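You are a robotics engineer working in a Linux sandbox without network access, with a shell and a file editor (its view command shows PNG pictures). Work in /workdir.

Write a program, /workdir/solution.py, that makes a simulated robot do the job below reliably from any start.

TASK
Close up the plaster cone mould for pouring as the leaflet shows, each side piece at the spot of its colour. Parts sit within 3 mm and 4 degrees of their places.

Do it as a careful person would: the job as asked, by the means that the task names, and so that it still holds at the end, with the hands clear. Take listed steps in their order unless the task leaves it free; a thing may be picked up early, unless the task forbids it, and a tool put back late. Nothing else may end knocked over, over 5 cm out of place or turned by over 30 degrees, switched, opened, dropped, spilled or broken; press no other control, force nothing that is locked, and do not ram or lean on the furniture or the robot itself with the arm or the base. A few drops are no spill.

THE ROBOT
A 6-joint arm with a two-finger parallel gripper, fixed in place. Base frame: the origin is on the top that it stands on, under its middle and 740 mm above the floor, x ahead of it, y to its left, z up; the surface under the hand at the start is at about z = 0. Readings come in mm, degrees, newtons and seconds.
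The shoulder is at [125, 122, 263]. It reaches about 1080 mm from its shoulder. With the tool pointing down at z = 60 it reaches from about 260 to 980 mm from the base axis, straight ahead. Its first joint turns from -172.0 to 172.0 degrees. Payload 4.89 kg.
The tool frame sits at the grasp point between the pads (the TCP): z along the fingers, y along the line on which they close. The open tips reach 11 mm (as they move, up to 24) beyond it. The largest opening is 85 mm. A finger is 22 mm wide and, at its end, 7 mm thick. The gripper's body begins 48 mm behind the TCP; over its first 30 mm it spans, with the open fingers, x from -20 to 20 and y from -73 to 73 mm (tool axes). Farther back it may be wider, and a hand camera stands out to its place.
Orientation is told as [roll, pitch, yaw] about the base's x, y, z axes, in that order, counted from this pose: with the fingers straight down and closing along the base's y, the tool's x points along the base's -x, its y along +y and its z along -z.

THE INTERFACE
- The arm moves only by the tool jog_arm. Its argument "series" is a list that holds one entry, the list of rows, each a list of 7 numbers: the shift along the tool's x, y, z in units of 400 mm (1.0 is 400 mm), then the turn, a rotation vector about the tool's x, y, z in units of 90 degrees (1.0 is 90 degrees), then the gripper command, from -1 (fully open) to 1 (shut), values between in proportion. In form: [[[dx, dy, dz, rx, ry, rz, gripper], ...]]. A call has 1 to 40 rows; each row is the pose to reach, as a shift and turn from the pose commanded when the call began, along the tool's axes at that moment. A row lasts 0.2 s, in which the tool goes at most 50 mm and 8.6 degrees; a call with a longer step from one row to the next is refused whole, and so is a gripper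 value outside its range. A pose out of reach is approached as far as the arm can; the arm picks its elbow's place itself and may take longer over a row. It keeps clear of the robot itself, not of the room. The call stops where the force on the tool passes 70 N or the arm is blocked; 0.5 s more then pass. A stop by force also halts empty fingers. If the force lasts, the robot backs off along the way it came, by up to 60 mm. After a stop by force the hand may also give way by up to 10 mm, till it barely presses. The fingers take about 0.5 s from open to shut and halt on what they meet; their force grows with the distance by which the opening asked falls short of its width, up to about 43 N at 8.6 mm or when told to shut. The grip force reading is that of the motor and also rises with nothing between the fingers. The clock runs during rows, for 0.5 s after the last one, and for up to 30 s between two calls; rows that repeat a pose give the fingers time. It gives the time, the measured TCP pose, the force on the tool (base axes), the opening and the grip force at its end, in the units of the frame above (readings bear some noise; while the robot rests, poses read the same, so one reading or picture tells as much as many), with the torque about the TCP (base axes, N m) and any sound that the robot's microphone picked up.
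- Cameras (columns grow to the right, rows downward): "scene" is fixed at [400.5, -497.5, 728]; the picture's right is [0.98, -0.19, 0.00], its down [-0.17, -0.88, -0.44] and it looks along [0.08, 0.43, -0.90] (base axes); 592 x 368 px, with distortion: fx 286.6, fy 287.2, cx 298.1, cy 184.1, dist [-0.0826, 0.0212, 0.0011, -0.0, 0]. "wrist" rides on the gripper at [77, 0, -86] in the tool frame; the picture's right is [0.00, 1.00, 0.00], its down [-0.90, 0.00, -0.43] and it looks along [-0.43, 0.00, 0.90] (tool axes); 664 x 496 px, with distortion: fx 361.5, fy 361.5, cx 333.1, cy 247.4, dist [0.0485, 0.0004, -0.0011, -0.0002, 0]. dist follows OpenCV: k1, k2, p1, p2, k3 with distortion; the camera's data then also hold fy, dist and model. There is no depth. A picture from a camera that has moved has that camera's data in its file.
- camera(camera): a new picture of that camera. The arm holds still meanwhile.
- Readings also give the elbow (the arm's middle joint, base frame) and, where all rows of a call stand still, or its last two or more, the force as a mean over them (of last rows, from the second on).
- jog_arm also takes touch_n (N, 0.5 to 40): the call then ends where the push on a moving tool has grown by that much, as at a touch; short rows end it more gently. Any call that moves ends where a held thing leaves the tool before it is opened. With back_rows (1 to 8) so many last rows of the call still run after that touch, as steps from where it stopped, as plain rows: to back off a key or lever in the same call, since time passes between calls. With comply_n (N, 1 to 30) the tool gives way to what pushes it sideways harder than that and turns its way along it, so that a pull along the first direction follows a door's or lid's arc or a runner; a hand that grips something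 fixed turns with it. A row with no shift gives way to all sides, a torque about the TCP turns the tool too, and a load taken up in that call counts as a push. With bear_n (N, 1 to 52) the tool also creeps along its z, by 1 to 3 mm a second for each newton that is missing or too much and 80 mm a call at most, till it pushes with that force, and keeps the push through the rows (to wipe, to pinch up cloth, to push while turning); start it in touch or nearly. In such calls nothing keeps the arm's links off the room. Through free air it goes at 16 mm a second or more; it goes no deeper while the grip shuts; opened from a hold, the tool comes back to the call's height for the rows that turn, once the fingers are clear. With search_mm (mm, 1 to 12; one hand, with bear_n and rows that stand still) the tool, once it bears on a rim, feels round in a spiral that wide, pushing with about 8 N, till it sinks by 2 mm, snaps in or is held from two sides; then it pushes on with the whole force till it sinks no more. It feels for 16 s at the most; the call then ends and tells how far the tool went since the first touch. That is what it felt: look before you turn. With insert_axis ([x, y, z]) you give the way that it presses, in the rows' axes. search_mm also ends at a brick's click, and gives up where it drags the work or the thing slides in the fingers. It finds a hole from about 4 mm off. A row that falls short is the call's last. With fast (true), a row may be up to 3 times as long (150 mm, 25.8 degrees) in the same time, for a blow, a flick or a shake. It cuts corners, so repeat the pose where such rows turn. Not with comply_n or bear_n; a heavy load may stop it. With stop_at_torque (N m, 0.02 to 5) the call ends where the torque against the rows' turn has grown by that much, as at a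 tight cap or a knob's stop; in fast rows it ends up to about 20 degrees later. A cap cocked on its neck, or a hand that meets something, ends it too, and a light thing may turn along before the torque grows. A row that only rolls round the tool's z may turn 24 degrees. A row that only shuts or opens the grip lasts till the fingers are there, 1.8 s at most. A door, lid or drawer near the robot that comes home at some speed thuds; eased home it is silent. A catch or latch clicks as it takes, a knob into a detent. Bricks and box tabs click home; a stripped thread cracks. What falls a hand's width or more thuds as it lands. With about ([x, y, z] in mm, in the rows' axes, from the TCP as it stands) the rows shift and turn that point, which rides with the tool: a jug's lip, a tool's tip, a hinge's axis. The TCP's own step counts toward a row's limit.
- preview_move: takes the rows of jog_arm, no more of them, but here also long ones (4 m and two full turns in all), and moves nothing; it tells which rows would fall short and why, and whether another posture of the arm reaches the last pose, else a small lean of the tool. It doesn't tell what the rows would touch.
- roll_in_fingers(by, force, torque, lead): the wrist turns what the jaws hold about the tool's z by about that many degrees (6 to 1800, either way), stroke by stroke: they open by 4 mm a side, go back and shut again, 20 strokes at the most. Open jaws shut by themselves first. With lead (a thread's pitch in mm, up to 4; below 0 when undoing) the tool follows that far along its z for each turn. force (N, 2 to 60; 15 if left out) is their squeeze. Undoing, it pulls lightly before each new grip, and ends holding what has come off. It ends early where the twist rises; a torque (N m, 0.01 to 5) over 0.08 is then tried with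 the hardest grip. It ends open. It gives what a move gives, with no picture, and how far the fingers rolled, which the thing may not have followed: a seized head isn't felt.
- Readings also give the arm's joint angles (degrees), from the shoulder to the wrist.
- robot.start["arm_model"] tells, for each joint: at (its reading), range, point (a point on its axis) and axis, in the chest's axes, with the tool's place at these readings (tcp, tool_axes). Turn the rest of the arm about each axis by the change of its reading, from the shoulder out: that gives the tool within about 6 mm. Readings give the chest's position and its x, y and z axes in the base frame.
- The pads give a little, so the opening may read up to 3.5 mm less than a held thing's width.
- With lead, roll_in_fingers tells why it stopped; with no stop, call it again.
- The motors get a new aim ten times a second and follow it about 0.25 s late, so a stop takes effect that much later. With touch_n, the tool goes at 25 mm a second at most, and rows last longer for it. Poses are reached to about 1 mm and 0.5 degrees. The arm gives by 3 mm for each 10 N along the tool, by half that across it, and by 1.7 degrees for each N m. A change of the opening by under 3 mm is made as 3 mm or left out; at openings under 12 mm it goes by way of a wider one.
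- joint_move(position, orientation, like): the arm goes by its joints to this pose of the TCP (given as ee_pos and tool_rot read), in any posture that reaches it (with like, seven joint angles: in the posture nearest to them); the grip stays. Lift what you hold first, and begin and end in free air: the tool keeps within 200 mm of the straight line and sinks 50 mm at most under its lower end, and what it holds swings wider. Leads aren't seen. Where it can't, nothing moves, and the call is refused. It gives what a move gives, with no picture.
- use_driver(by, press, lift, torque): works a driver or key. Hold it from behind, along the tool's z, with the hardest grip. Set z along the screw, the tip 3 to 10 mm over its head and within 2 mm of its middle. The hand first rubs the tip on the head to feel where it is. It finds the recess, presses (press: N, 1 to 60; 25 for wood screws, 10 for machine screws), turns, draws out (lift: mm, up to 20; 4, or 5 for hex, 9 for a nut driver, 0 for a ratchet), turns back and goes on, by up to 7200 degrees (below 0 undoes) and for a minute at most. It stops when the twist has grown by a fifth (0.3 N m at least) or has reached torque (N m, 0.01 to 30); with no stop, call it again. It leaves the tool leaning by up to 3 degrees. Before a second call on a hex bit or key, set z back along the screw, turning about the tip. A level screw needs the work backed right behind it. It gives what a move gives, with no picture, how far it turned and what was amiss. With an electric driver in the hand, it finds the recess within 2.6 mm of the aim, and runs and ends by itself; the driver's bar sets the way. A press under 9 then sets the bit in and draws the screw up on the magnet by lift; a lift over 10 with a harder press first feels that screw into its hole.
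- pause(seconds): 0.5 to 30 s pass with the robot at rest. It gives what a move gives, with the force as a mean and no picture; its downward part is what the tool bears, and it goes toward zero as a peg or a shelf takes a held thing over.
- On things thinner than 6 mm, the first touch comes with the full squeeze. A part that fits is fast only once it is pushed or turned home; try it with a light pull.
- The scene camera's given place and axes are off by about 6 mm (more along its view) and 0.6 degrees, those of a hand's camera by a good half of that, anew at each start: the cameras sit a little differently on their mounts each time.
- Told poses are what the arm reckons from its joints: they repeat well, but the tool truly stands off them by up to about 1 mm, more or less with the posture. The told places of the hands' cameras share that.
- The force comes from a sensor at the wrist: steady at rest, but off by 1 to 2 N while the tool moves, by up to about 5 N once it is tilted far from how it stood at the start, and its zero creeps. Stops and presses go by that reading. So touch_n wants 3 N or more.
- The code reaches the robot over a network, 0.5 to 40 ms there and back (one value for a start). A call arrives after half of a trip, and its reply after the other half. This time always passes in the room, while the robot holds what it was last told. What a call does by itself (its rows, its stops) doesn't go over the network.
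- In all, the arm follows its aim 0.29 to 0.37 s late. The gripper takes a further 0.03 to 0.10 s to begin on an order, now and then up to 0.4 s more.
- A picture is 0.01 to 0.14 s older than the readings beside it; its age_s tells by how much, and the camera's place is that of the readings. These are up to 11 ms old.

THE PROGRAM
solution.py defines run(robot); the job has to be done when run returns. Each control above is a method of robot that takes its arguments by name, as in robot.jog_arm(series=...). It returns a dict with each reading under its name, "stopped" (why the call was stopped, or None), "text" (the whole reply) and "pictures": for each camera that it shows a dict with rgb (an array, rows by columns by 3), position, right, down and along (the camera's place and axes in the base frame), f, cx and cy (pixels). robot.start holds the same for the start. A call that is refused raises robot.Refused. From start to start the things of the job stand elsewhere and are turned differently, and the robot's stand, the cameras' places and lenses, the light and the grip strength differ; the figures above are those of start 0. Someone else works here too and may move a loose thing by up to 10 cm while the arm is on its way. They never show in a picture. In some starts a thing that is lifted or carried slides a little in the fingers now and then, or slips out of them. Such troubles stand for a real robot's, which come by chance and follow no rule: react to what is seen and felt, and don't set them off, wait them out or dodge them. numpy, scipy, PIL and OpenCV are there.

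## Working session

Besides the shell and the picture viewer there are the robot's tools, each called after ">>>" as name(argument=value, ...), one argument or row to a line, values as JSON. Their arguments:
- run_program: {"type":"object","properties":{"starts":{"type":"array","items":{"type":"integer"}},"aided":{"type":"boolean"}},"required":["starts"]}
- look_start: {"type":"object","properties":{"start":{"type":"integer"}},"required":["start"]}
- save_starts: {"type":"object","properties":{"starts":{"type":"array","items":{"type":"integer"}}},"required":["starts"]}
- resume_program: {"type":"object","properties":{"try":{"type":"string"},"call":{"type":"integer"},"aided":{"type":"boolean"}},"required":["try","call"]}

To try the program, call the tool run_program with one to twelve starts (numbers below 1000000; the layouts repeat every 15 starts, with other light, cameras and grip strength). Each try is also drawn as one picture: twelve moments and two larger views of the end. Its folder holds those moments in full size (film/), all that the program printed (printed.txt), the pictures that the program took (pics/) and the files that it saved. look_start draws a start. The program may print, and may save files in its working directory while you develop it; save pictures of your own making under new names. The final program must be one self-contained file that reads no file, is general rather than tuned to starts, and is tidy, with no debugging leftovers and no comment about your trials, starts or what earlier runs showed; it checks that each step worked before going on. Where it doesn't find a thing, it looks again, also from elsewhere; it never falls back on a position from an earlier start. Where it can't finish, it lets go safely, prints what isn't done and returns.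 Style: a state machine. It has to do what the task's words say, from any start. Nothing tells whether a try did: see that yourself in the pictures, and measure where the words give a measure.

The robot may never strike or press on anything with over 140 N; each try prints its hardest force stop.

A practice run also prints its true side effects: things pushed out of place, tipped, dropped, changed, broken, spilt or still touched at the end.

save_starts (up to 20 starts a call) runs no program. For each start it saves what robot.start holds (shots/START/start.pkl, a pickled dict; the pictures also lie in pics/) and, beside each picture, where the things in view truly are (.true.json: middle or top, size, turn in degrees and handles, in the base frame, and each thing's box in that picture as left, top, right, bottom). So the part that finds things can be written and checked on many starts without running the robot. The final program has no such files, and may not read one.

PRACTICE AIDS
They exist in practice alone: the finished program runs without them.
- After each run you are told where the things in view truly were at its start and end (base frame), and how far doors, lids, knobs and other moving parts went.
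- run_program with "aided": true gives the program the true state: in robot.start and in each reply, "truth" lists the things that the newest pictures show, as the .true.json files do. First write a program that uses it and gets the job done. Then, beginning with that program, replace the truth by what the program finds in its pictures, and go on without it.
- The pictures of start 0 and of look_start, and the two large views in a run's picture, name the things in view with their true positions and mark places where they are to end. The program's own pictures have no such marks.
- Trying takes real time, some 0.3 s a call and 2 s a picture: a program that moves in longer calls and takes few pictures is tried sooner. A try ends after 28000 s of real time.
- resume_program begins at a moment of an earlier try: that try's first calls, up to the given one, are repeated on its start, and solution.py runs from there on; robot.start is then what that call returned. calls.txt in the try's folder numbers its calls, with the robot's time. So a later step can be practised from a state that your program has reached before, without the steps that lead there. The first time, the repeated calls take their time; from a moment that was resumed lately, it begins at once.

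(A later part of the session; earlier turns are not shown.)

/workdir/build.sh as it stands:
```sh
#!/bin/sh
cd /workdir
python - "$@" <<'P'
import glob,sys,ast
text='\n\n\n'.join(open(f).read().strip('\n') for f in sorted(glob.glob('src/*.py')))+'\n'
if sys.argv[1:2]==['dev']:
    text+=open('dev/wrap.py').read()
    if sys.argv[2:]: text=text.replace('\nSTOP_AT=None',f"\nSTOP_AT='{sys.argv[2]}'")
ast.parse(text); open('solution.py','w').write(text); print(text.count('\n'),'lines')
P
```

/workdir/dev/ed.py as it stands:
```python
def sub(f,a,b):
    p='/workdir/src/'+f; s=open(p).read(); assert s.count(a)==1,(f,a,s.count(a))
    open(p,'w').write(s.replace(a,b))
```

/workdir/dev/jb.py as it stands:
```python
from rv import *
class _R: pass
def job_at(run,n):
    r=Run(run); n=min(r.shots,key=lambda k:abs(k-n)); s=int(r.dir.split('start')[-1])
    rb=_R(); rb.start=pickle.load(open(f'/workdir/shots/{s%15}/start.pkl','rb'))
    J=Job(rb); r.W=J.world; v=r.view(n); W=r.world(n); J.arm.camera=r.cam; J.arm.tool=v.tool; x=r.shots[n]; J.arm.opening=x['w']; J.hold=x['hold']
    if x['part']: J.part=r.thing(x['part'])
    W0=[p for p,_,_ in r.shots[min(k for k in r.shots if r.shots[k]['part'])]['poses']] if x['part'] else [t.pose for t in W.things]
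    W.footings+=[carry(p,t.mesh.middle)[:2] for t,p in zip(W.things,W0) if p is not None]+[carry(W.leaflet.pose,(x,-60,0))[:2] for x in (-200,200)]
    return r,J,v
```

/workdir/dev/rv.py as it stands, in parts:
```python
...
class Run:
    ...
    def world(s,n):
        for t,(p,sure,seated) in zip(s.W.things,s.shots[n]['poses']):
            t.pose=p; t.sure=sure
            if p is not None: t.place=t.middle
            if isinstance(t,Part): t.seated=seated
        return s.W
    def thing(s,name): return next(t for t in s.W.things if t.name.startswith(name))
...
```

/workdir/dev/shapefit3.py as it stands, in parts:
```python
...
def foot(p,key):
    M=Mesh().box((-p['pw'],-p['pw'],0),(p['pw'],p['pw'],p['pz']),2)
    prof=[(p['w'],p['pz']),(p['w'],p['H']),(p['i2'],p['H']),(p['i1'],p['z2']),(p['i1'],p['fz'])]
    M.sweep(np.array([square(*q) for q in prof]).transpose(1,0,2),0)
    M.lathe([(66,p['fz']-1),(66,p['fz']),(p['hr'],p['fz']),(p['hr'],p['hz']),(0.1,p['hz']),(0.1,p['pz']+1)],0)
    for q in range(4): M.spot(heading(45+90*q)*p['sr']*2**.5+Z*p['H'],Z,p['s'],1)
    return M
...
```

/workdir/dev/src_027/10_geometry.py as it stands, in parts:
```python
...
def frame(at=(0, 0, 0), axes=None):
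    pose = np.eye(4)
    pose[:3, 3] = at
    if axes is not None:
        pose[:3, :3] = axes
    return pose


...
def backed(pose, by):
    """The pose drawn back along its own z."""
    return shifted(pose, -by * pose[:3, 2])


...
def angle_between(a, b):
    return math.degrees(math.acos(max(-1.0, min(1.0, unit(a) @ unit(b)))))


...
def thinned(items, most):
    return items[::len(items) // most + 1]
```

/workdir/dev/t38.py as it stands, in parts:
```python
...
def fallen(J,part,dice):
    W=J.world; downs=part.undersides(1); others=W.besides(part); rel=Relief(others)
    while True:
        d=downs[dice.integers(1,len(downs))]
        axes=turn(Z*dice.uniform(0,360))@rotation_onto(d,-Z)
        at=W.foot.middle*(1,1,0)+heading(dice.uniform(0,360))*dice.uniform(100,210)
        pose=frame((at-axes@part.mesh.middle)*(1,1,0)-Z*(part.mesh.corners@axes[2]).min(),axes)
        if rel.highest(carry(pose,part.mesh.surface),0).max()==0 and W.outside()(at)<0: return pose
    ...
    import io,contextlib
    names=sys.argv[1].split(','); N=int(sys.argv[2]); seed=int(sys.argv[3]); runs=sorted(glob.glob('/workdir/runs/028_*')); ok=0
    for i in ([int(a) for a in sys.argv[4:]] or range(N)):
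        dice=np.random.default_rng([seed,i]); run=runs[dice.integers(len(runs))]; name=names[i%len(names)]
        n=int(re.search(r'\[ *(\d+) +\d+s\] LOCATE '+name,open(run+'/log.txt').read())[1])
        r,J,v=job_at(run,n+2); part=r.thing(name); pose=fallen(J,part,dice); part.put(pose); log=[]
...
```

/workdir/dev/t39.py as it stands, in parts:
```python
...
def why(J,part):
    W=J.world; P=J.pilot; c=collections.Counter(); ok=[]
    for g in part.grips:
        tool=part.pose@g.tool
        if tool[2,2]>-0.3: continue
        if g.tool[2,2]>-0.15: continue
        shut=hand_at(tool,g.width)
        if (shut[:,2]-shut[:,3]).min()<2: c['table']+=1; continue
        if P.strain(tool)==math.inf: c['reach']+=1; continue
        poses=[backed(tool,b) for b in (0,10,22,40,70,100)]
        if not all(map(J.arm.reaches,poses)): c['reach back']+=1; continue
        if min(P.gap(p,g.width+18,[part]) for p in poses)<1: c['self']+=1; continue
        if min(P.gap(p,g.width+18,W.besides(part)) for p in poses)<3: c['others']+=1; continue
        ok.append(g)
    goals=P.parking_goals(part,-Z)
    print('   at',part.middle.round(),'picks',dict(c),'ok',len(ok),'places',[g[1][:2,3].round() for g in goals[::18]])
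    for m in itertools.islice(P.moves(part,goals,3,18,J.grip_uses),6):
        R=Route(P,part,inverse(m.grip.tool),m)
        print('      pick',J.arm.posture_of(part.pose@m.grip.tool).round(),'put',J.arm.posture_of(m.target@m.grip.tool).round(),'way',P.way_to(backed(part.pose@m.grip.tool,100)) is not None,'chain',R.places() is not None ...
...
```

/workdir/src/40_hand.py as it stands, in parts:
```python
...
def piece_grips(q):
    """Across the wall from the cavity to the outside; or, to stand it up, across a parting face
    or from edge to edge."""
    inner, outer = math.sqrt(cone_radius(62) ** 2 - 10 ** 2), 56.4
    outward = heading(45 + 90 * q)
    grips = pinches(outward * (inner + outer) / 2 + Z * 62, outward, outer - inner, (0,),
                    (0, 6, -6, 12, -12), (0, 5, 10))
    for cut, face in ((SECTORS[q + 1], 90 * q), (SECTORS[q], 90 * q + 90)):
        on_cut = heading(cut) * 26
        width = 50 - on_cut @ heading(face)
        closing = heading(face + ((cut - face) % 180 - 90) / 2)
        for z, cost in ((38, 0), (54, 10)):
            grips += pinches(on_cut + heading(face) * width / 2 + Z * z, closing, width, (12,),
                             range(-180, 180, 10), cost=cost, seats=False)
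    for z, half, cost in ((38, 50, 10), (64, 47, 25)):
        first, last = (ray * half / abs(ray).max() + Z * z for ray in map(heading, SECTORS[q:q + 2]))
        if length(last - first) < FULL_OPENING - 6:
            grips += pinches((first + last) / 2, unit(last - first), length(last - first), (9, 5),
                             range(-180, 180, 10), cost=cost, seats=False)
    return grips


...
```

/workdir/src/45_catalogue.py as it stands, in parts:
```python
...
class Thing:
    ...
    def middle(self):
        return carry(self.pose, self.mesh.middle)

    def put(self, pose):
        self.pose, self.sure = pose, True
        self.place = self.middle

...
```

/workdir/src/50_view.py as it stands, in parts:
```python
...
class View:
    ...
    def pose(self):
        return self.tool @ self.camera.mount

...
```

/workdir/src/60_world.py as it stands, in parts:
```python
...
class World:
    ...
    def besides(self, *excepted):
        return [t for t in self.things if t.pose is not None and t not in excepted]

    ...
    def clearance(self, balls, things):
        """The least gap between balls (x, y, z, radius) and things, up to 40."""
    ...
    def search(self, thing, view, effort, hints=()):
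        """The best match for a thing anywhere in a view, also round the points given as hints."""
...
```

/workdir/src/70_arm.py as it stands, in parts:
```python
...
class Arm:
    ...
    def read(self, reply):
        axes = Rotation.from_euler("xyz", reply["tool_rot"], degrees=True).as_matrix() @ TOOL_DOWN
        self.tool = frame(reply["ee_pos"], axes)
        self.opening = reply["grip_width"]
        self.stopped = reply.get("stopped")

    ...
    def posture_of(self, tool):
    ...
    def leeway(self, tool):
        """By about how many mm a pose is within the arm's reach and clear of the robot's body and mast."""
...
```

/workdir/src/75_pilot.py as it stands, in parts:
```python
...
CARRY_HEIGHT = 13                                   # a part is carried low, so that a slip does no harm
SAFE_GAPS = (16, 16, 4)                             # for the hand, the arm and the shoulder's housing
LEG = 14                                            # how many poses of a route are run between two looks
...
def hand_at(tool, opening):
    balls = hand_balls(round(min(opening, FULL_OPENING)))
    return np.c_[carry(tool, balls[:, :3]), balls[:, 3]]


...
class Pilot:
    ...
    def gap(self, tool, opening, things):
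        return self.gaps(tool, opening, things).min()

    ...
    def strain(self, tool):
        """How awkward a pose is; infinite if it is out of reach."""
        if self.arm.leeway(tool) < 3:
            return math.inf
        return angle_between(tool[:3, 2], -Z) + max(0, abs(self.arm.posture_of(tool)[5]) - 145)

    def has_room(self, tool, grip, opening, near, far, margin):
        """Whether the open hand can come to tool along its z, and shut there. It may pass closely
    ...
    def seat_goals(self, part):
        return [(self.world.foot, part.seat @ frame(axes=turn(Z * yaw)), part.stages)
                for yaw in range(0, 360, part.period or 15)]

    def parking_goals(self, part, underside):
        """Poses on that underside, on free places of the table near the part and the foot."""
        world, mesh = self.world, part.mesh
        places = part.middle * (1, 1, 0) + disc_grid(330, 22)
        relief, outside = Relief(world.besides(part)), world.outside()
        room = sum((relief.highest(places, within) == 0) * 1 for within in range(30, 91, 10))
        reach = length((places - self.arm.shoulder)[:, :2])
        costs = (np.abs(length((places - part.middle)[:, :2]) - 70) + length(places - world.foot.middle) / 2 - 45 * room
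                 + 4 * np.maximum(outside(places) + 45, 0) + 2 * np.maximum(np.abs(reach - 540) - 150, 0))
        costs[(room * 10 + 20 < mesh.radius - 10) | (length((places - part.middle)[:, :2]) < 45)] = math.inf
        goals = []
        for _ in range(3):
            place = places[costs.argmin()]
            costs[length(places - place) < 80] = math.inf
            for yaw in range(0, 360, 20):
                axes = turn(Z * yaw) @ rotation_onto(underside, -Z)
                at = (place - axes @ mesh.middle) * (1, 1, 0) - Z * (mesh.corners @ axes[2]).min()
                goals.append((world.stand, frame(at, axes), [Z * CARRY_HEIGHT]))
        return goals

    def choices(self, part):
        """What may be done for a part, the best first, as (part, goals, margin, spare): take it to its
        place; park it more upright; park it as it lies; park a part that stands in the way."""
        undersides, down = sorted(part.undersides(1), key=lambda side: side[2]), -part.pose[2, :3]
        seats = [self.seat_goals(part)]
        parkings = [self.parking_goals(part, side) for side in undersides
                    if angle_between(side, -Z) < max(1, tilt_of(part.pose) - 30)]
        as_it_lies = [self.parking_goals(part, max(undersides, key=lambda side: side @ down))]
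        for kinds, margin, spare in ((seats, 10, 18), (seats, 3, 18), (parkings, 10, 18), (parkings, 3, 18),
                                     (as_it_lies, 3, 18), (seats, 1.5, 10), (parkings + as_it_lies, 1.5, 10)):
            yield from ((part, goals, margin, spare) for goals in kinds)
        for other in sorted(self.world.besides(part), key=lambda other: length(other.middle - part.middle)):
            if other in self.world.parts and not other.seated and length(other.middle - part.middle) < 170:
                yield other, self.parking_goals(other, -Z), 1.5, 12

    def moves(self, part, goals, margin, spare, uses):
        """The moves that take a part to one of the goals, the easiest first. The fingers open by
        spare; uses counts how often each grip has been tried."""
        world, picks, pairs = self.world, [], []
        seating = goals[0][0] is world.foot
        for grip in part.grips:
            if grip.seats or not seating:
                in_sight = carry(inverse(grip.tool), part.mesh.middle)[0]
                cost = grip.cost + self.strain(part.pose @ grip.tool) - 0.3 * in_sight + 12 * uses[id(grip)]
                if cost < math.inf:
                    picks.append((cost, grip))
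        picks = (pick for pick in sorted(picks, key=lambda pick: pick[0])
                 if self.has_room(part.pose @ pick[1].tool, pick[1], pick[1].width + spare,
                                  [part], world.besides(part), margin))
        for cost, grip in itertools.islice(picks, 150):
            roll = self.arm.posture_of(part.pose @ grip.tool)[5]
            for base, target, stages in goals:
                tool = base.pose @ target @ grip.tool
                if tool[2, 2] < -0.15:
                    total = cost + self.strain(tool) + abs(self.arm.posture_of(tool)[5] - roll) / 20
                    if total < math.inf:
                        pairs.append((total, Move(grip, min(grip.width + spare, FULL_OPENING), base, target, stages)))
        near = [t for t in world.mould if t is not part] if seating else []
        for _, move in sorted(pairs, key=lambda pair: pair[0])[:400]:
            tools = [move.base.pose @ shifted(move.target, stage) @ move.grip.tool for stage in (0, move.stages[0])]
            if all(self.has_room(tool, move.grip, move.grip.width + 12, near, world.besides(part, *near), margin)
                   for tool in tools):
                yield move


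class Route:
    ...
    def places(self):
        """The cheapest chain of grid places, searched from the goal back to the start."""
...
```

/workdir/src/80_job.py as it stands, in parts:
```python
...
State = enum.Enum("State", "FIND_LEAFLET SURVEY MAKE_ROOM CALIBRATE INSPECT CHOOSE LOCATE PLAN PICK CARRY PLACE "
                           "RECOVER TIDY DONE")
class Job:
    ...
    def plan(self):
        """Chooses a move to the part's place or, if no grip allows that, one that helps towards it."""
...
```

```bash
cd /workdir/dev && cat > t40.py <<'E'
from t38 import *
def why(J,part):
    W=J.world; P=J.pilot; c=collections.Counter(); ok=[]
    for g in part.grips:
        tool=part.pose@g.tool
        if tool[2,2]>-0.15: continue
        if g.tool[2,2]>-0.15: continue
        shut=hand_at(tool,g.width)
        if (shut[:,2]-shut[:,3]).min()<2: c['table']+=1; continue
        sh=hand_at(g.tool,g.width)
        if (sh[:,2]-sh[:,3]).min()<2: c['table at put']+=1; continue
        poses=[backed(tool,b) for b in (0,10,22,40,70,100)]
        if min(P.gap(p,g.width+18,[part]) for p in poses)<1: c['self']+=1; continue
        if P.strain(tool)==math.inf: c['reach']+=1; continue
        if not all(map(J.arm.reaches,poses)): c['reach back']+=1; continue
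        if min(P.gap(p,g.width+18,W.besides(part)) for p in poses)<3: c['others']+=1; continue
        ok.append(g)
    goals=P.parking_goals(part,-Z)
    print('   at',part.middle.round(),'picks',dict(c),'ok',len(ok),'places',[g[1][:2,3].round() for g in goals[::18]])
    d=collections.Counter()
    for g in ok:
        for b,t,s in goals:
            tool=t@g.tool
            if P.strain(tool)==math.inf: d['reach']+=1; continue
            poses=[backed(tool,b) for b in (0,10,22,40,70,100)]
            if not all(map(J.arm.reaches,poses)): d['reach back']+=1; continue
            if min(P.gap(p,g.width+12,W.besides(part)) for p in poses)<3: d['others']+=1; continue
            d['ok']+=1
    print('      puts',dict(d),[ (round(angle_between(g.tool[:3,2],-Z)),round(angle_between((part.pose@g.tool)[:3,2],-Z))) for g in ok])
names=sys.argv[1].split(','); seed=int(sys.argv[2]); runs=sorted(glob.glob('/workdir/runs/028_*'))
for i in map(int,sys.argv[3:]):
    dice=np.random.default_rng([seed,i]); run=runs[dice.integers(len(runs))]; name=names[i%len(names)]
    n=int(re.search(r'\[ *(\d+) +\d+s\] LOCATE '+name,open(run+'/log.txt').read())[1])
    r,J,v=job_at(run,n+2); part=r.thing(name); part.put(fallen(J,part,dice)); print(i,name,(-part.pose[2,:3]).round(1),'foot',J.world.foot.middle)
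    for k in range(3):
        why(J,part); J.part=part
        if J.plan() is not State.PICK: break
        J.part.put(J.move.base.pose@J.move.target)
E
(python t40.py red,blue 0 5 6 11 13 15 > /tmp/a.txt 2>&1 &); python t40.py yellow,green 1 2 3 11 14 >/tmp/b.txt 2>&1; sleep 25; cat /tmp/a.txt /tmp/b.txt
```

```text
5 blue [ 0.2 -1.   0. ] foot [ 476.6 -354.5   18. ]
   at [ 615. -256.   24.] picks {'table': 68, 'self': 3, 'others': 10, 'reach': 7, 'table at put': 6} ok 0 places [array([ 663., -342.]), array([ 575., -210.]), array([ 663., -430.])]
      puts {} []
   at [ 615. -256.   24.] picks {'table': 68, 'self': 3, 'others': 8, 'reach': 7, 'table at put': 6} ok 2 places [array([ 663., -342.]), array([ 619., -210.]), array([ 707., -188.])]
      puts {'reach': 108} [(80, 13), (80, 13)]
   at [ 637. -322.   24.] picks {'table': 68, 'self': 3, 'others': 5, 'reach': 7, 'table at put': 6} ok 5 places [array([ 663., -276.]), array([ 663., -408.]), array([ 597., -210.])]
      puts {'reach': 249, 'others': 11, 'reach back': 10} [(60, 31), (70, 22), (80, 13), (70, 22), (80, 13)]
6 red [-0.7 -0.6  0.2] foot [ 436.7 -337.3   18.2]
   at [ 274. -315.   19.] picks {'table': 59, 'reach': 2, 'others': 1, 'table at put': 2} ok 4 places [array([ 361., -180.]), array([ 251., -400.]), array([ 273., -158.])]
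      puts {'reach': 211, 'reach back': 5} [(60, 41), (60, 41), (70, 31), (80, 21)]
   at [ 384. -161.   19.] picks {'table': 59, 'reach': 2, 'others': 5, 'table at put': 2} ok 0 places [array([ 405., -202.]), array([ 317., -202.]), array([ 625., -224.])]
      puts {} []
   at [ 428. -183.   19.] picks {'table': 59, 'reach': 2, 'others': 5, 'table at put': 2} ok 0 places [array([ 361., -180.]), array([ 625., -224.]), array([ 251., -334.])]
      puts {} []
11 blue [-0.  1. -0.] foot [ 485.9 -350.6   18.1]
   at [ 390. -222.   30.] picks {'table at put': 6, 'others': 2, 'reach back': 6, 'self': 3, 'table': 66, 'reach': 1} ok 4 places [array([ 460., -198.]), array([ 350., -308.]), array([ 372., -198.])]
      puts {'reach': 214, 'reach back': 2} [(80, 10), (70, 20), (80, 10), (70, 20)]
   at [ 434. -178.   30.] picks {'table at put': 6, 'others': 5, 'reach back': 6, 'self': 3, 'table': 66} ok 2 places [array([ 416., -220.]), array([ 702., -220.]), array([ 350., -308.])]
      puts {'reach': 108} [(80, 10), (80, 10)]
   at [ 324. -288.   30.] picks {'table at put': 6, 'reach back': 5, 'self': 3, 'table': 66, 'reach': 4} ok 4 places [array([ 328., -352.]), array([ 438., -198.]), array([ 350., -242.])]
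      puts {'reach': 214, 'reach back': 2} [(80, 10), (70, 20), (80, 10), (70, 20)]
13 blue [ 0.8 -0.6  0.2] foot [ 476.6 -354.5   18. ]
   at [ 294. -299.   20.] picks {'table': 56, 'self': 2, 'reach': 10, 'others': 14, 'table at put': 10} ok 0 places [array([ 276., -363.]), array([ 298., -275.]), array([ 408., -231.])]
      puts {} []
   at [ 250. -343.   20.] picks {'table': 56, 'self': 2, 'reach': 10, 'others': 12, 'table at put': 10} ok 2 places [array([ 320., -319.]), array([ 408., -231.]), array([ 518., -209.])]
      puts {'reach': 108} [(80, 23), (80, 23)]
   at [ 492. -189.   20.] picks {'table': 56, 'self': 2, 'reach': 10, 'table at put': 10, 'others': 2} ok 12 places [array([ 584., -209.]), array([ 408., -231.]), array([ 672., -363.])]
      puts {'reach': 592, 'reach back': 26, 'others': 30} [(60, 43), (70, 33), (80, 23), (60, 43), (70, 33), (80, 23), (60, 43), (70, 33), (80, 23), (60, 43), (70, 33), (80, 23)]
15 blue [ 0.2 -1.   0. ] foot [ 476.6 -354.5   18. ]
   at [ 557. -186.   24.] picks {'table': 68, 'self': 3, 'reach': 17, 'table at put': 6} ok 0 places [array([ 670., -338.]), array([ 450., -228.]), array([ 318., -316.])]
      puts {} []
   at [ 645. -318.   24.] picks {'table': 68, 'self': 3, 'reach': 17, 'table at put': 6} ok 0 places [array([ 670., -404.]), array([ 582., -206.]), array([ 450., -228.])]
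      puts {} []
   at [ 645. -384.   24.] picks {'table': 68, 'self': 3, 'reach': 17, 'table at put': 6} ok 0 places [array([ 670., -338.]), array([ 582., -206.]), array([ 450., -228.])]
      puts {} []
2 yellow [-1.  0. -0.] foot [270.9 472.   18.6]
   at [314. 623.  24.] picks {'table at put': 6, 'reach': 14, 'table': 66, 'self': 2} ok 0 places [array([295., 693.]), array([207., 671.]), array([383., 671.])]
      puts {} []
   at [270. 667.  24.] picks {'table at put': 6, 'reach': 14, 'table': 66, 'self': 2} ok 0 places [array([229., 671.]), array([361., 671.]), array([141., 693.])]
      puts {} []
   at [204. 645.  24.] picks {'table at put': 6, 'reach': 14, 'table': 66, 'self': 2} ok 0 places [array([295., 693.]), array([163., 671.]), array([383., 671.])]
      puts {} []
3 green [ 0.2  1.  -0. ] foot [ 436.5 -337.3   18.5]
   at [ 244. -283.   19.] picks {'table': 96} ok 0 places [array([ 243., -301.]), array([ 397., -147.]), array([ 221., -191.])]
      puts {} []
   at [ 244. -283.   19.] picks {'table': 96} ok 0 places [array([ 221., -323.]), array([ 133., -301.]), array([ 243., -213.])]
      puts {} []
plan: no way is found to take the green piece
11 green [ 0.2  1.  -0. ] foot [532.2  31.3  18.4]
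   at [ 492. -135.   19.] picks {'table': 96} ok 0 places [array([403., -87.]), array([ 491., -153.]), array([337., -21.])]
      puts {} []
plan: no way is found to take the green piece
14 yellow [0.6 0.7 0.3] foot [531.9  31.3  18.2]
   at [343.  25.  21.] picks {'table': 52, 'reach': 26, 'table at put': 10} ok 0 places [array([434., -59.]), array([500., 205.]), array([346., -15.])]
      puts {} []
   at [409. -85.  21.] picks {'table': 52, 'reach': 26, 'table at put': 10} ok 0 places [array([ 456., -103.]), array([390., -15.]), array([500., 205.])]
      puts {} []
   at [475. 179.  21.] picks {'table': 52, 'reach': 26, 'table at put': 10} ok 0 places [array([676., 227.]), array([588., 249.]), array([456., 183.])]
      puts {} []
```

```bash
cd /workdir/dev && cat > t41.py <<'E'
from t38 import *
names=sys.argv[1].split(','); seed=int(sys.argv[2]); runs=sorted(glob.glob('/workdir/runs/028_*'))
for i in map(int,sys.argv[3:]):
    dice=np.random.default_rng([seed,i]); run=runs[dice.integers(len(runs))]; name=names[i%len(names)]
    n=int(re.search(r'\[ *(\d+) +\d+s\] LOCATE '+name,open(run+'/log.txt').read())[1])
    r,J,v=job_at(run,n+2); part=r.thing(name); part.put(fallen(J,part,dice)); print(i,name,(-part.pose[2,:3]).round(1),'top dir',part.pose[:3,2],'shoulder',J.arm.shoulder)
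    for g in part.grips:
        tool=part.pose@g.tool
        if tool[2,2]>-0.15 or g.tool[2,2]>-0.15: continue
        shut=hand_at(tool,g.width)
        if (shut[:,2]-shut[:,3]).min()<2: continue
        print(round(g.width),g.cost,round(angle_between(g.tool[:3,2],-Z)),J.arm.posture_of(tool).round(),round(J.arm.leeway(tool)))
E
python t41.py red,blue 0 15
```

```text
15 blue [ 0.2 -1.   0. ] top dir [ 0.9 -0.5 -0. ] shoulder [ 60.    0.1 263. ]
47 0 10 [ -33.  755. -190.  -80.   -5.    8.] -80
47 0 20 [ -32.  745. -148.  -70.   -6.    8.] -60
47 0 30 [ -32.  727. -108.  -60.   -7.    7.] -40
47 0 40 [ -32.  703.  -73.  -50.   -7. -174.] -20
47 0 40 [-32. 703. -73. -50.  -7.   6.] -20
47 0 50 [ -31.  672.  -42.  -40.   -8. -175.] -15
47 0 50 [-31. 672. -42. -40.  -8.   5.] 0
47 0 60 [ -31.  637.  -18.  -30.   -8. -177.] -17
47 0 60 [-31. 637. -18. -30.  -8.   3.] 20
47 0 70 [ -31.  598.    1.  -20.   -9. -178.] -20
47 0 70 [-31. 598.   1. -20.  -9.   2.] 40
47 0 80 [ -31.  556.   12.  -10.   -9. -179.] -23
47 0 80 [-31. 556.  12. -10.  -9.   1.] 60
47 10 10 [ -33.  772. -190.  -80.   -5.    8.] -80
47 10 20 [ -32.  761. -148.  -70.   -6.    8.] -60
47 10 30 [ -32.  743. -108.  -60.   -6.    7.] -40
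47 10 40 [ -32.  719.  -73.  -50.   -7. -174.] -20
47 10 40 [-32. 719. -73. -50.  -7.   6.] -20
47 10 50 [ -31.  688.  -42.  -40.   -8. -175.] -15
47 10 50 [-31. 688. -42. -40.  -8.   5.] 0
47 10 60 [ -31.  653.  -18.  -30.   -8. -177.] -17
47 10 60 [-31. 653. -18. -30.  -8.   3.] 20
47 10 70 [ -31.  614.    1.  -20.   -9. -178.] -20
47 10 70 [-31. 614.   1. -20.  -9.   2.] 40
47 10 80 [ -31.  572.   12.  -10.   -9. -179.] -23
47 10 80 [-31. 572.  12. -10.  -9.   1.] 60
```

```bash
cd /workdir/dev && python - <<'E'
from ed import sub
sub('75_pilot.py','''        """Poses on that underside, on free places of the table near the part and the foot."""''','''        """Poses on that underside, on free places of the table near the part and the foot, in which
        the hand could take it again from about its top."""''')
sub('75_pilot.py','''        goals = []
        for _ in range(3):
            place = places[costs.argmin()]''','''        goals, grips = [], [grip for grip in part.grips if grip.tool[2, 2] < -0.6]
        for _ in range(4):
            place = places[costs.argmin()]''')
sub('75_pilot.py','''                at = (place - axes @ mesh.middle) * (1, 1, 0) - Z * (mesh.corners @ axes[2]).min()
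                goals.append((world.stand, frame(at, axes), [Z * CARRY_HEIGHT]))
''','''                pose = frame((place - axes @ mesh.middle) * (1, 1, 0) - Z * (mesh.corners @ axes[2]).min(), axes)
                if any(self.has_room(pose @ grip.tool, grip, grip.width + 18, [], world.besides(part), 4)
                       for grip in grips):
                    goals.append((world.stand, pose, [Z * CARRY_HEIGHT]))
''')
sub('75_pilot.py','''        seats = [self.seat_goals(part)]
        parkings = [''','''        seats = [self.seat_goals(part)]
        yield from ((part, seats[0], margin, 18) for margin in (10, 3))
        parkings = [''')
sub('75_pilot.py','''        for kinds, margin, spare in ((seats, 10, 18), (seats, 3, 18), (parkings, 10, 18), (parkings, 3, 18),
                                     (as_it_lies, 3, 18), (seats, 1.5, 10), (parkings + as_it_lies, 1.5, 10)):
            yield from ((part, goals, margin, spare) for goals in kinds)
''','''        for kinds, margin, spare in ((parkings, 10, 18), (parkings, 3, 18), (as_it_lies, 3, 18),
                                     (seats + parkings + as_it_lies, 1.5, 10)):
            yield from ((part, goals, margin, spare) for goals in kinds)
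''')
sub('75_pilot.py','''        seating = goals[0][0] is world.foot
''','''        seating = any(base is world.foot for base, _, _ in goals)
''')
sub('40_hand.py','''closing, width, (12,),
                             range(-180, 180, 10), cost=cost, seats=False)''','''closing, width, (12, 7),
                             range(-180, 180, 10), cost=cost, seats=False)''')
E
cd .. && ./build.sh dev && cd dev && head -20 rv.py && (python t38.py red,blue 16 0 > /tmp/a.txt 2>&1 &) ; python t38.py yellow,green 16 1 > /tmp/b.txt 2>&1; sleep 40; cat /tmp/a.txt /tmp/b.txt
```

```text
2008 lines
"""replay helpers: python rv.py <run> idx... -> img/z.png with the believed poses drawn"""
from lib import *
from PIL import Image
np.set_printoptions(suppress=True,linewidth=200,precision=1)
class Run:
    def __init__(s,run):
        s.dir=run if run.startswith('/') else glob.glob(f'/workdir/runs/{run}*')[0]
        D=pickle.load(open(s.dir+'/shots.pkl','rb')); s.shots=D['shots']; st=D['start']
        s.cam=Camera(st['pictures']['wrist'],frame(st['ee_pos'],rpy(st['tool_rot']))); s.W=World()
        s.files=sorted(glob.glob(s.dir+'/pics/*_wrist.png'))
    def view(s,n):
        x=s.shots[n]; p=dict(x['pic']); p['rgb']=np.array(Image.open(s.files[1+sorted(s.shots).index(n)]).convert('RGB'))
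        s.cam.mount=x['mount'].copy(); s.cam.white=x['white'].copy()
        return View(s.cam,p,x['ee'],x['w'])
    def world(s,n):
        for t,(p,sure,seated) in zip(s.W.things,s.shots[n]['poses']):
            t.pose=p; t.sure=sure
            if p is not None: t.place=t.middle
            if isinstance(t,Part): t.seated=seated
        return s.W
0 211 red down [-0.  0.  1.] at [391. -81.  48.] from foot [  27. -178.] park90/w53(6s) park0/w53(2s) seat/w36(0s)
1 207 blue down [ 0.2 -1.   0. ] at [ 468. -202.   24.] from foot [  18. -176.] park0/w47(3s) seat/w36(0s)
2 212 red down [-1.  -0.1 -0. ] at [ 553. -301.   24.] from foot [-153.   -5.] park90/w56(4s) park0/w56(3s) seat/w36(0s)
3 207 blue down [-0.  1. -0.] at [ 407. -217.   30.] from foot [  79. -161.] park90/w47(3s) park0/w47(2s) seat/w36(1s)
4 206 red down [-0.2 -1.   0. ] at [ 298. -282.   23.] from foot [130. -73.] park0/w53(2s) seat/w36(1s)
5 209 blue down [ 0.2 -1.   0. ] at [ 615. -256.   24.] from foot [  90. -144.] yellow piece:park0/w36(7s) park0/w47(4s) seat/w36(0s)
6 206 red down [-0.7 -0.6  0.2] at [ 274. -315.   19.] from foot [159. -43.] park101/w78(2s) park0/w78(2s) seat/w36(0s)
7 210 blue down [ 1.   0.1 -0. ] at [ 513. -246.   23.] from foot [ -95. -159.] park0/w55(3s) seat/w36(0s)
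8 204 red down [-0.2 -1.   0. ] at [ 353. -195.   23.] from foot [ -15. -176.] park0/w53(3s) seat/w36(1s)
9 204 blue down [ 1.   0.1 -0. ] at [ 642. -413.   23.] from foot [151. 145.] park90/w55(3s) park0/w55(2s) seat/w36(1s)
10 204 red down [-0.  1. -0.] at [ 368. -292.   31.] from foot [  78. -144.] park90/w53(3s) park90/w53(3s) park0/w53(2s) seat/w36(0s)
11 202 blue down [-0.  1. -0.] at [ 390. -222.   30.] from foot [-138.  -81.] park90/w47(4s) park0/w47(2s) seat/w36(1s)
12 212 red down [-0.7 -0.6  0.2] at [ 401. -353.   19.] from foot [-108. -159.] green piece:park0/w36(4s) park101/w78(2s) park0/w78(2s) seat/w36(0s)
13 209 blue down [ 0.8 -0.6  0.2] at [ 294. -299.   20.] from foot [ 67. 178.] park103/w75(2s) park0/w75(2s) seat/w36(1s)
14 208 red down [-0.7 -0.6  0.2] at [408. 535.  19.] from foot [  37. -146.] park0/w78(1s) seat/w36(0s)
15 209 blue down [ 0.2 -1.   0. ] at [ 557. -186.   24.] from foot [163. -91.] park90/w47(3s) park90/w47(3s) park90/w47(3s) park90/w47(3s) park90/w47(3s)
15 ok
0 206 yellow down [-0.7 -0.7  0. ] at [ 563. -177.   24.] from foot [-146. -143.] park0/w60(3s) seat/w36(0s)
1 207 green down [-0. -1.  0.] at [ 615. -310.   24.] from foot [-130.  -71.] park0/w53(3s) seat/w36(0s)
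2 208 yellow down [-1.  0. -0.] at [314. 623.  24.] from foot [141. -70.] park90/w45(2s) park0/w45(2s) seat/w36(0s)
3 206 green down [ 0.2  1.  -0. ] at [ 244. -283.   19.] from foot [184. -80.] park90/w53(2s) park0/w53(2s) seat/w36(0s)
4 208 yellow down [ 0. -0.  1.] at [410. 398.  48.] from foot [ -98. -123.] park90/w45(8s) park0/w45(3s) seat/w36(1s)
5 210 green down [ 1. -0.  0.] at [ 247. -365.   27.] from foot [182. -69.] park0/w44(2s) seat/w36(1s)
6 209 yellow down [-1.  0. -0.] at [ 474. -227.   24.] from foot [127.  -5.] park0/w45(4s) seat/w36(1s)
7 210 green down [-0. -1.  0.] at [ 461. -236.   24.] from foot [ -45. -173.] park0/w53(3s) seat/w36(0s)
8 201 yellow down [-1.  0. -0.] at [690.  56.  24.] from foot [146. -67.] park0/w45(2s) seat/w36(0s)
9 204 green down [-0.  0.  1.] at [ 667. -360.   48.] from foot [ 93. 161.] park90/w44(8s) park0/w44(2s) seat/w36(0s)
10 203 yellow down [-0.7 -0.7  0. ] at [ 591. -453.   24.] from foot [168. -69.] park0/w60(3s) seat/w36(1s)
11 211 green down [ 0.2  1.  -0. ] at [ 492. -135.   19.] from foot [ 124. -117.] park0/w53(2s) seat/w36(0s)
12 211 yellow down [-0.7 -0.7  0. ] at [403. -50.  24.] from foot [   7. -152.] park90/w60(3s) park0/w56(3s) seat/w36(0s)
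13 204 green down [-1.   0.1 -0. ] at [ 672. -203.   25.] from foot [-62. 139.] park90/w44(4s) park0/w44(2s) seat/w36(0s)
14 211 yellow down [0.6 0.7 0.3] at [343.  25.  21.] from foot [ -88. -168.] FAIL(2s)
15 204 green down [-0. -1.  0.] at [ 487. -444.   24.] from foot [207.  -2.] park0/w53(2s) seat/w36(0s)
15 ok
```

```bash
cd /workdir/dev && (python t38.py "funnel,cover" 14 2 > /tmp/a.txt 2>&1 &) ; python t38.py "hoop,tip insert" 12 3 > /tmp/b.txt 2>&1; python t40.py red,blue 0 15 >> /tmp/b.txt; sleep 20; cat /tmp/a.txt /tmp/b.txt
```

```text
0 211 funnel down [ 0. -0.  1.] at [ 443. -104.   31.] from foot [  74. -144.] FAIL(7s)
1 204 cover down [ 0. -0.  1.] at [ 694. -185.   18.] from foot [-82. 158.] FAIL(16s)
2 207 funnel down [ 0. -0.  1.] at [ 360. -264.   31.] from foot [ 125. -113.] FAIL(8s)
3 212 cover down [-0. -1. -0.] at [ 426. -419.   44.] from foot [ -40. -137.] park90/w61(6s) park90/w61(5s) seat/w44(1s)
4 211 funnel down [-0.  -0.9 -0.4] at [ 559. -116.   18.] from foot [141. -49.] seat/w58(0s)
5 210 cover down [-0. -1. -0.] at [ 579. -420.   44.] from foot [-142.   22.] park90/w61(4s) seat/w44(1s)
6 203 funnel down [ 0. -0.  1.] at [ 267. -251.   31.] from foot [-172.  104.] FAIL(5s)
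7 208 cover down [-0. -1. -0.] at [387. 362.  44.] from foot [-129.  -93.] park90/w61(3s) seat/w44(0s)
8 207 funnel down [-0.  -0.9 -0.4] at [ 550. -189.   18.] from foot [ -63. -191.] seat/w58(0s)
9 212 cover down [ 0. -0.  1.] at [ 555. -267.   18.] from foot [-187.   -1.] FAIL(14s)
10 210 funnel down [ 0. -0.  1.] at [ 269. -304.   31.] from foot [ 153. -127.] FAIL(6s)
11 207 cover down [-0. -1. -0.] at [ 639. -345.   44.] from foot [-154.  -36.] park90/w61(4s) seat/w44(0s)
12 207 funnel down [ 0. -0.  1.] at [ 298. -337.   31.] from foot [186. -39.] FAIL(7s)
13 210 cover down [ 0. -0.  1.] at [ 264. -402.   18.] from foot [169. -30.] FAIL(10s)
6 ok
0 210 hoop down [-0.  1. -0.] at [ 544. -320.   51.] from foot [-118.  -81.] funnel:park0/w58(4s) funnel:park0/w58(5s) FAIL(2s)
1 212 tip insert down [-0.  -0.8 -0.6] at [ 538. -337.   17.] from foot [-118.  -22.] seat/w30(1s)
2 211 hoop down [-1. -0. -0.] at [402.  66.  78.] from foot [-95. -96.] FAIL(2s)
3 204 tip insert down [-0.  -0.8 -0.6] at [ 645. -240.   17.] from foot [-20. 120.] seat/w30(1s)
4 201 hoop down [-0.7  0.7 -0. ] at [636. 139.  61.] from foot [185.  23.] FAIL(2s)
5 201 tip insert down [-0. -1. -0.] at [513. 172.  15.] from foot [146. 144.] seat/w30(0s)
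6 206 hoop down [-0.7  0.7 -0. ] at [ 446. -175.   61.] from foot [ -30. -160.] FAIL(2s)
7 207 tip insert down [ 0. -0.  1.] at [ 351. -390.   12.] from foot [132.  14.] green piece:park0/w36(25s) FAIL(24s)
8 202 hoop down [ 0.7  0.7 -0. ] at [ 280. -332.   61.] from foot [ -40. -202.] FAIL(2s)
9 205 tip insert down [ 0. -0.  1.] at [ 709. -352.   12.] from foot [   8. -206.] blue piece:park0/w36(34s) blue piece:park0/w36(29s) park90/w30(16s) seat/w30(0s)
10 201 hoop down [-0.  1. -0.] at [731.  73.  51.] from foot [182. -91.] FAIL(2s)
11 206 tip insert down [ 0. -0.  1.] at [ 296. -226.   12.] from foot [ 125. -129.] green piece:park0/w36(23s) green piece:park0/w36(30s) red piece:park0/w36(25s) green piece:park0/w36(12s) green piece:park0/w36(16s)
4 ok
15 blue [ 0.2 -1.   0. ] foot [ 476.6 -354.5   18. ]
   at [ 557. -186.   24.] picks {'table': 74, 'self': 4, 'reach': 36, 'table at put': 11, 'others': 1} ok 0 places [array([ 670., -338.]), array([ 450., -228.]), array([ 318., -316.]), array([ 758., -184.])]
      puts {} []
   at [ 293. -296.   24.] picks {'table': 74, 'self': 4, 'reach': 36, 'table at put': 11} ok 1 places [array([ 274., -360.]), array([ 296., -272.]), array([ 428., -228.]), array([ 560., -206.])]
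      puts {'reach': 64, 'reach back': 7, 'others': 1} [(60, 31)]
   at [ 403. -208.   24.] picks {'table': 74, 'self': 4, 'reach': 36, 'table at put': 11} ok 1 places [array([ 318., -316.]), array([ 560., -206.]), array([ 362., -228.]), array([ 670., -338.])]
      puts {'reach': 59, 'reach back': 8, 'others': 5} [(60, 31)]
```

```bash
cd /workdir/dev && python - <<'E'
from ed import sub
sub('75_pilot.py','''        goals, grips = [], [grip for grip in part.grips if grip.tool[2, 2] < -0.6]
''','''        goals, grips = [], thinned([grip for grip in part.grips if grip.tool[2, 2] < -0.6 and
                                    world.clearance(hand_at(part.pose @ grip.tool, grip.width + 18), [part]) > 1], 150)
''')
E
cd .. && ./build.sh dev && cd dev && (python t38.py red,blue 16 5 > /tmp/a.txt 2>&1 &) ; python t38.py red,blue 16 0 15 > /tmp/b.txt; python t38.py yellow,green 12 6 >> /tmp/b.txt 2>&1; sleep 40; cat /tmp/a.txt /tmp/b.txt
```

```text
2009 lines
0 209 red down [-0.  0.  1.] at [ 356. -258.   48.] from foot [104. 114.] park90/w53(8s) park0/w53(3s) seat/w36(1s)
1 202 blue down [-0.7  0.7  0. ] at [ 623. -297.   28.] from foot [-38. 142.] park0/w75(3s) seat/w36(0s)
2 210 red down [ 1. -0. -0.] at [ 295. -317.   27.] from foot [ 129. -112.] park90/w56(3s) park0/w56(2s) seat/w36(0s)
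3 212 blue down [ 1.   0.1 -0. ] at [ 606. -305.   23.] from foot [-147.   48.] park0/w55(3s) seat/w36(0s)
4 209 red down [ 1. -0. -0.] at [ 472. -189.   27.] from foot [165.  -6.] park90/w56(4s) park0/w56(3s) seat/w36(1s)
5 207 blue down [ 0.2 -1.   0. ] at [ 376. -235.   24.] from foot [ 109. -143.] park0/w47(4s) seat/w36(1s)
6 201 red down [-0.  0.  1.] at [381.  43.  48.] from foot [-34. 185.] FAIL(13s)
7 204 blue down [-0.7  0.7  0. ] at [ 700. -160.   28.] from foot [-109.  160.] park0/w75(3s) seat/w36(0s)
8 206 red down [-0.  1. -0.] at [ 299. -263.   31.] from foot [127. -91.] park90/w53(2s) park0/w53(2s) seat/w36(1s)
9 211 blue down [-1. -0. -0.] at [378. -36.  24.] from foot [ -18. -167.] park0/w55(2s) seat/w36(1s)
10 205 red down [-1.  -0.1 -0. ] at [ 360. -240.   24.] from foot [ 15. 160.] park0/w56(2s) seat/w36(0s)
11 205 blue down [-0.7  0.7  0. ] at [ 639. -422.   28.] from foot [ -79. -158.] park0/w75(2s) seat/w36(0s)
12 212 red down [-0.2 -1.   0. ] at [ 466. -275.   23.] from foot [-183.  -90.] park0/w53(3s) seat/w36(1s)
13 209 blue down [ 0.2 -1.   0. ] at [ 642. -323.   24.] from foot [  21. -167.] park90/w47(4s) park0/w47(3s) seat/w36(0s)
14 205 red down [-0.  1. -0.] at [ 358. -299.   31.] from foot [-42. 146.] park0/w53(2s) seat/w36(1s)
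15 212 blue down [-0.  1. -0.] at [ 417. -414.   30.] from foot [ -46. -146.] park90/w47(3s) park0/w47(3s) seat/w36(0s)
15 ok
15 209 blue down [ 0.2 -1.   0. ] at [ 557. -186.   24.] from foot [163. -91.] park90/w47(3s) park90/w47(4s) park0/w47(3s) seat/w36(1s)
1 ok
0 206 yellow down [-1.  0. -0.] at [ 554. -301.   24.] from foot [-121.  -21.] park90/w45(3s) park0/w45(2s) seat/w36(1s)
1 201 green down [ 0.7 -0.7 -0. ] at [500. 128.  26.] from foot [101. 132.] park90/w67(3s) park0/w67(2s) seat/w36(0s)
2 207 yellow down [-0.  -1.   0.1] at [ 517. -194.   24.] from foot [ -31. -186.] park0/w47(2s) seat/w36(0s)
3 202 green down [ 0.2  1.  -0. ] at [ 326. -439.   19.] from foot [  71. -169.] park90/w53(2s) park90/w53(3s) park0/w53(2s) seat/w36(0s)
4 203 yellow down [0.6 0.7 0.3] at [ 621. -343.   21.] from foot [188.  43.] park0/w56(3s) seat/w36(1s)
5 206 green down [ 0.2  1.  -0. ] at [ 435. -134.   19.] from foot [ -26. -202.] park0/w53(2s) seat/w36(1s)
6 209 yellow down [-1.  0. -0.] at [ 652. -367.   24.] from foot [ -23. -175.] park0/w45(2s) seat/w36(0s)
7 210 green down [-0.  0.  1.] at [ 438. -290.   48.] from foot [ -16. -122.] park90/w53(19s) park0/w53(3s) seat/w36(0s)
8 202 yellow down [0.6 0.7 0.3] at [ 519. -202.   21.] from foot [-145.   48.] FAIL(6s)
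9 209 green down [-1.   0.1 -0. ] at [ 333. -394.   25.] from foot [-30. 146.] park90/w44(3s) park0/w44(3s) seat/w36(1s)
10 201 yellow down [-0.  -1.   0.1] at [400. -87.  24.] from foot [-133.   98.] park96/w47(2s) park0/w47(2s) seat/w36(0s)
11 212 green down [-0.  0.  1.] at [ 522. -287.   48.] from foot [-168.  -35.] park90/w44(8s) park0/w44(2s) seat/w36(0s)
11 ok
```

```bash
cd /workdir && ./build.sh dev && sed -i 's/^PROBE=0/PROBE=2/' solution.py && grep -n '^PROBE' solution.py
```

```text
2009 lines
1933:PROBE=2
```

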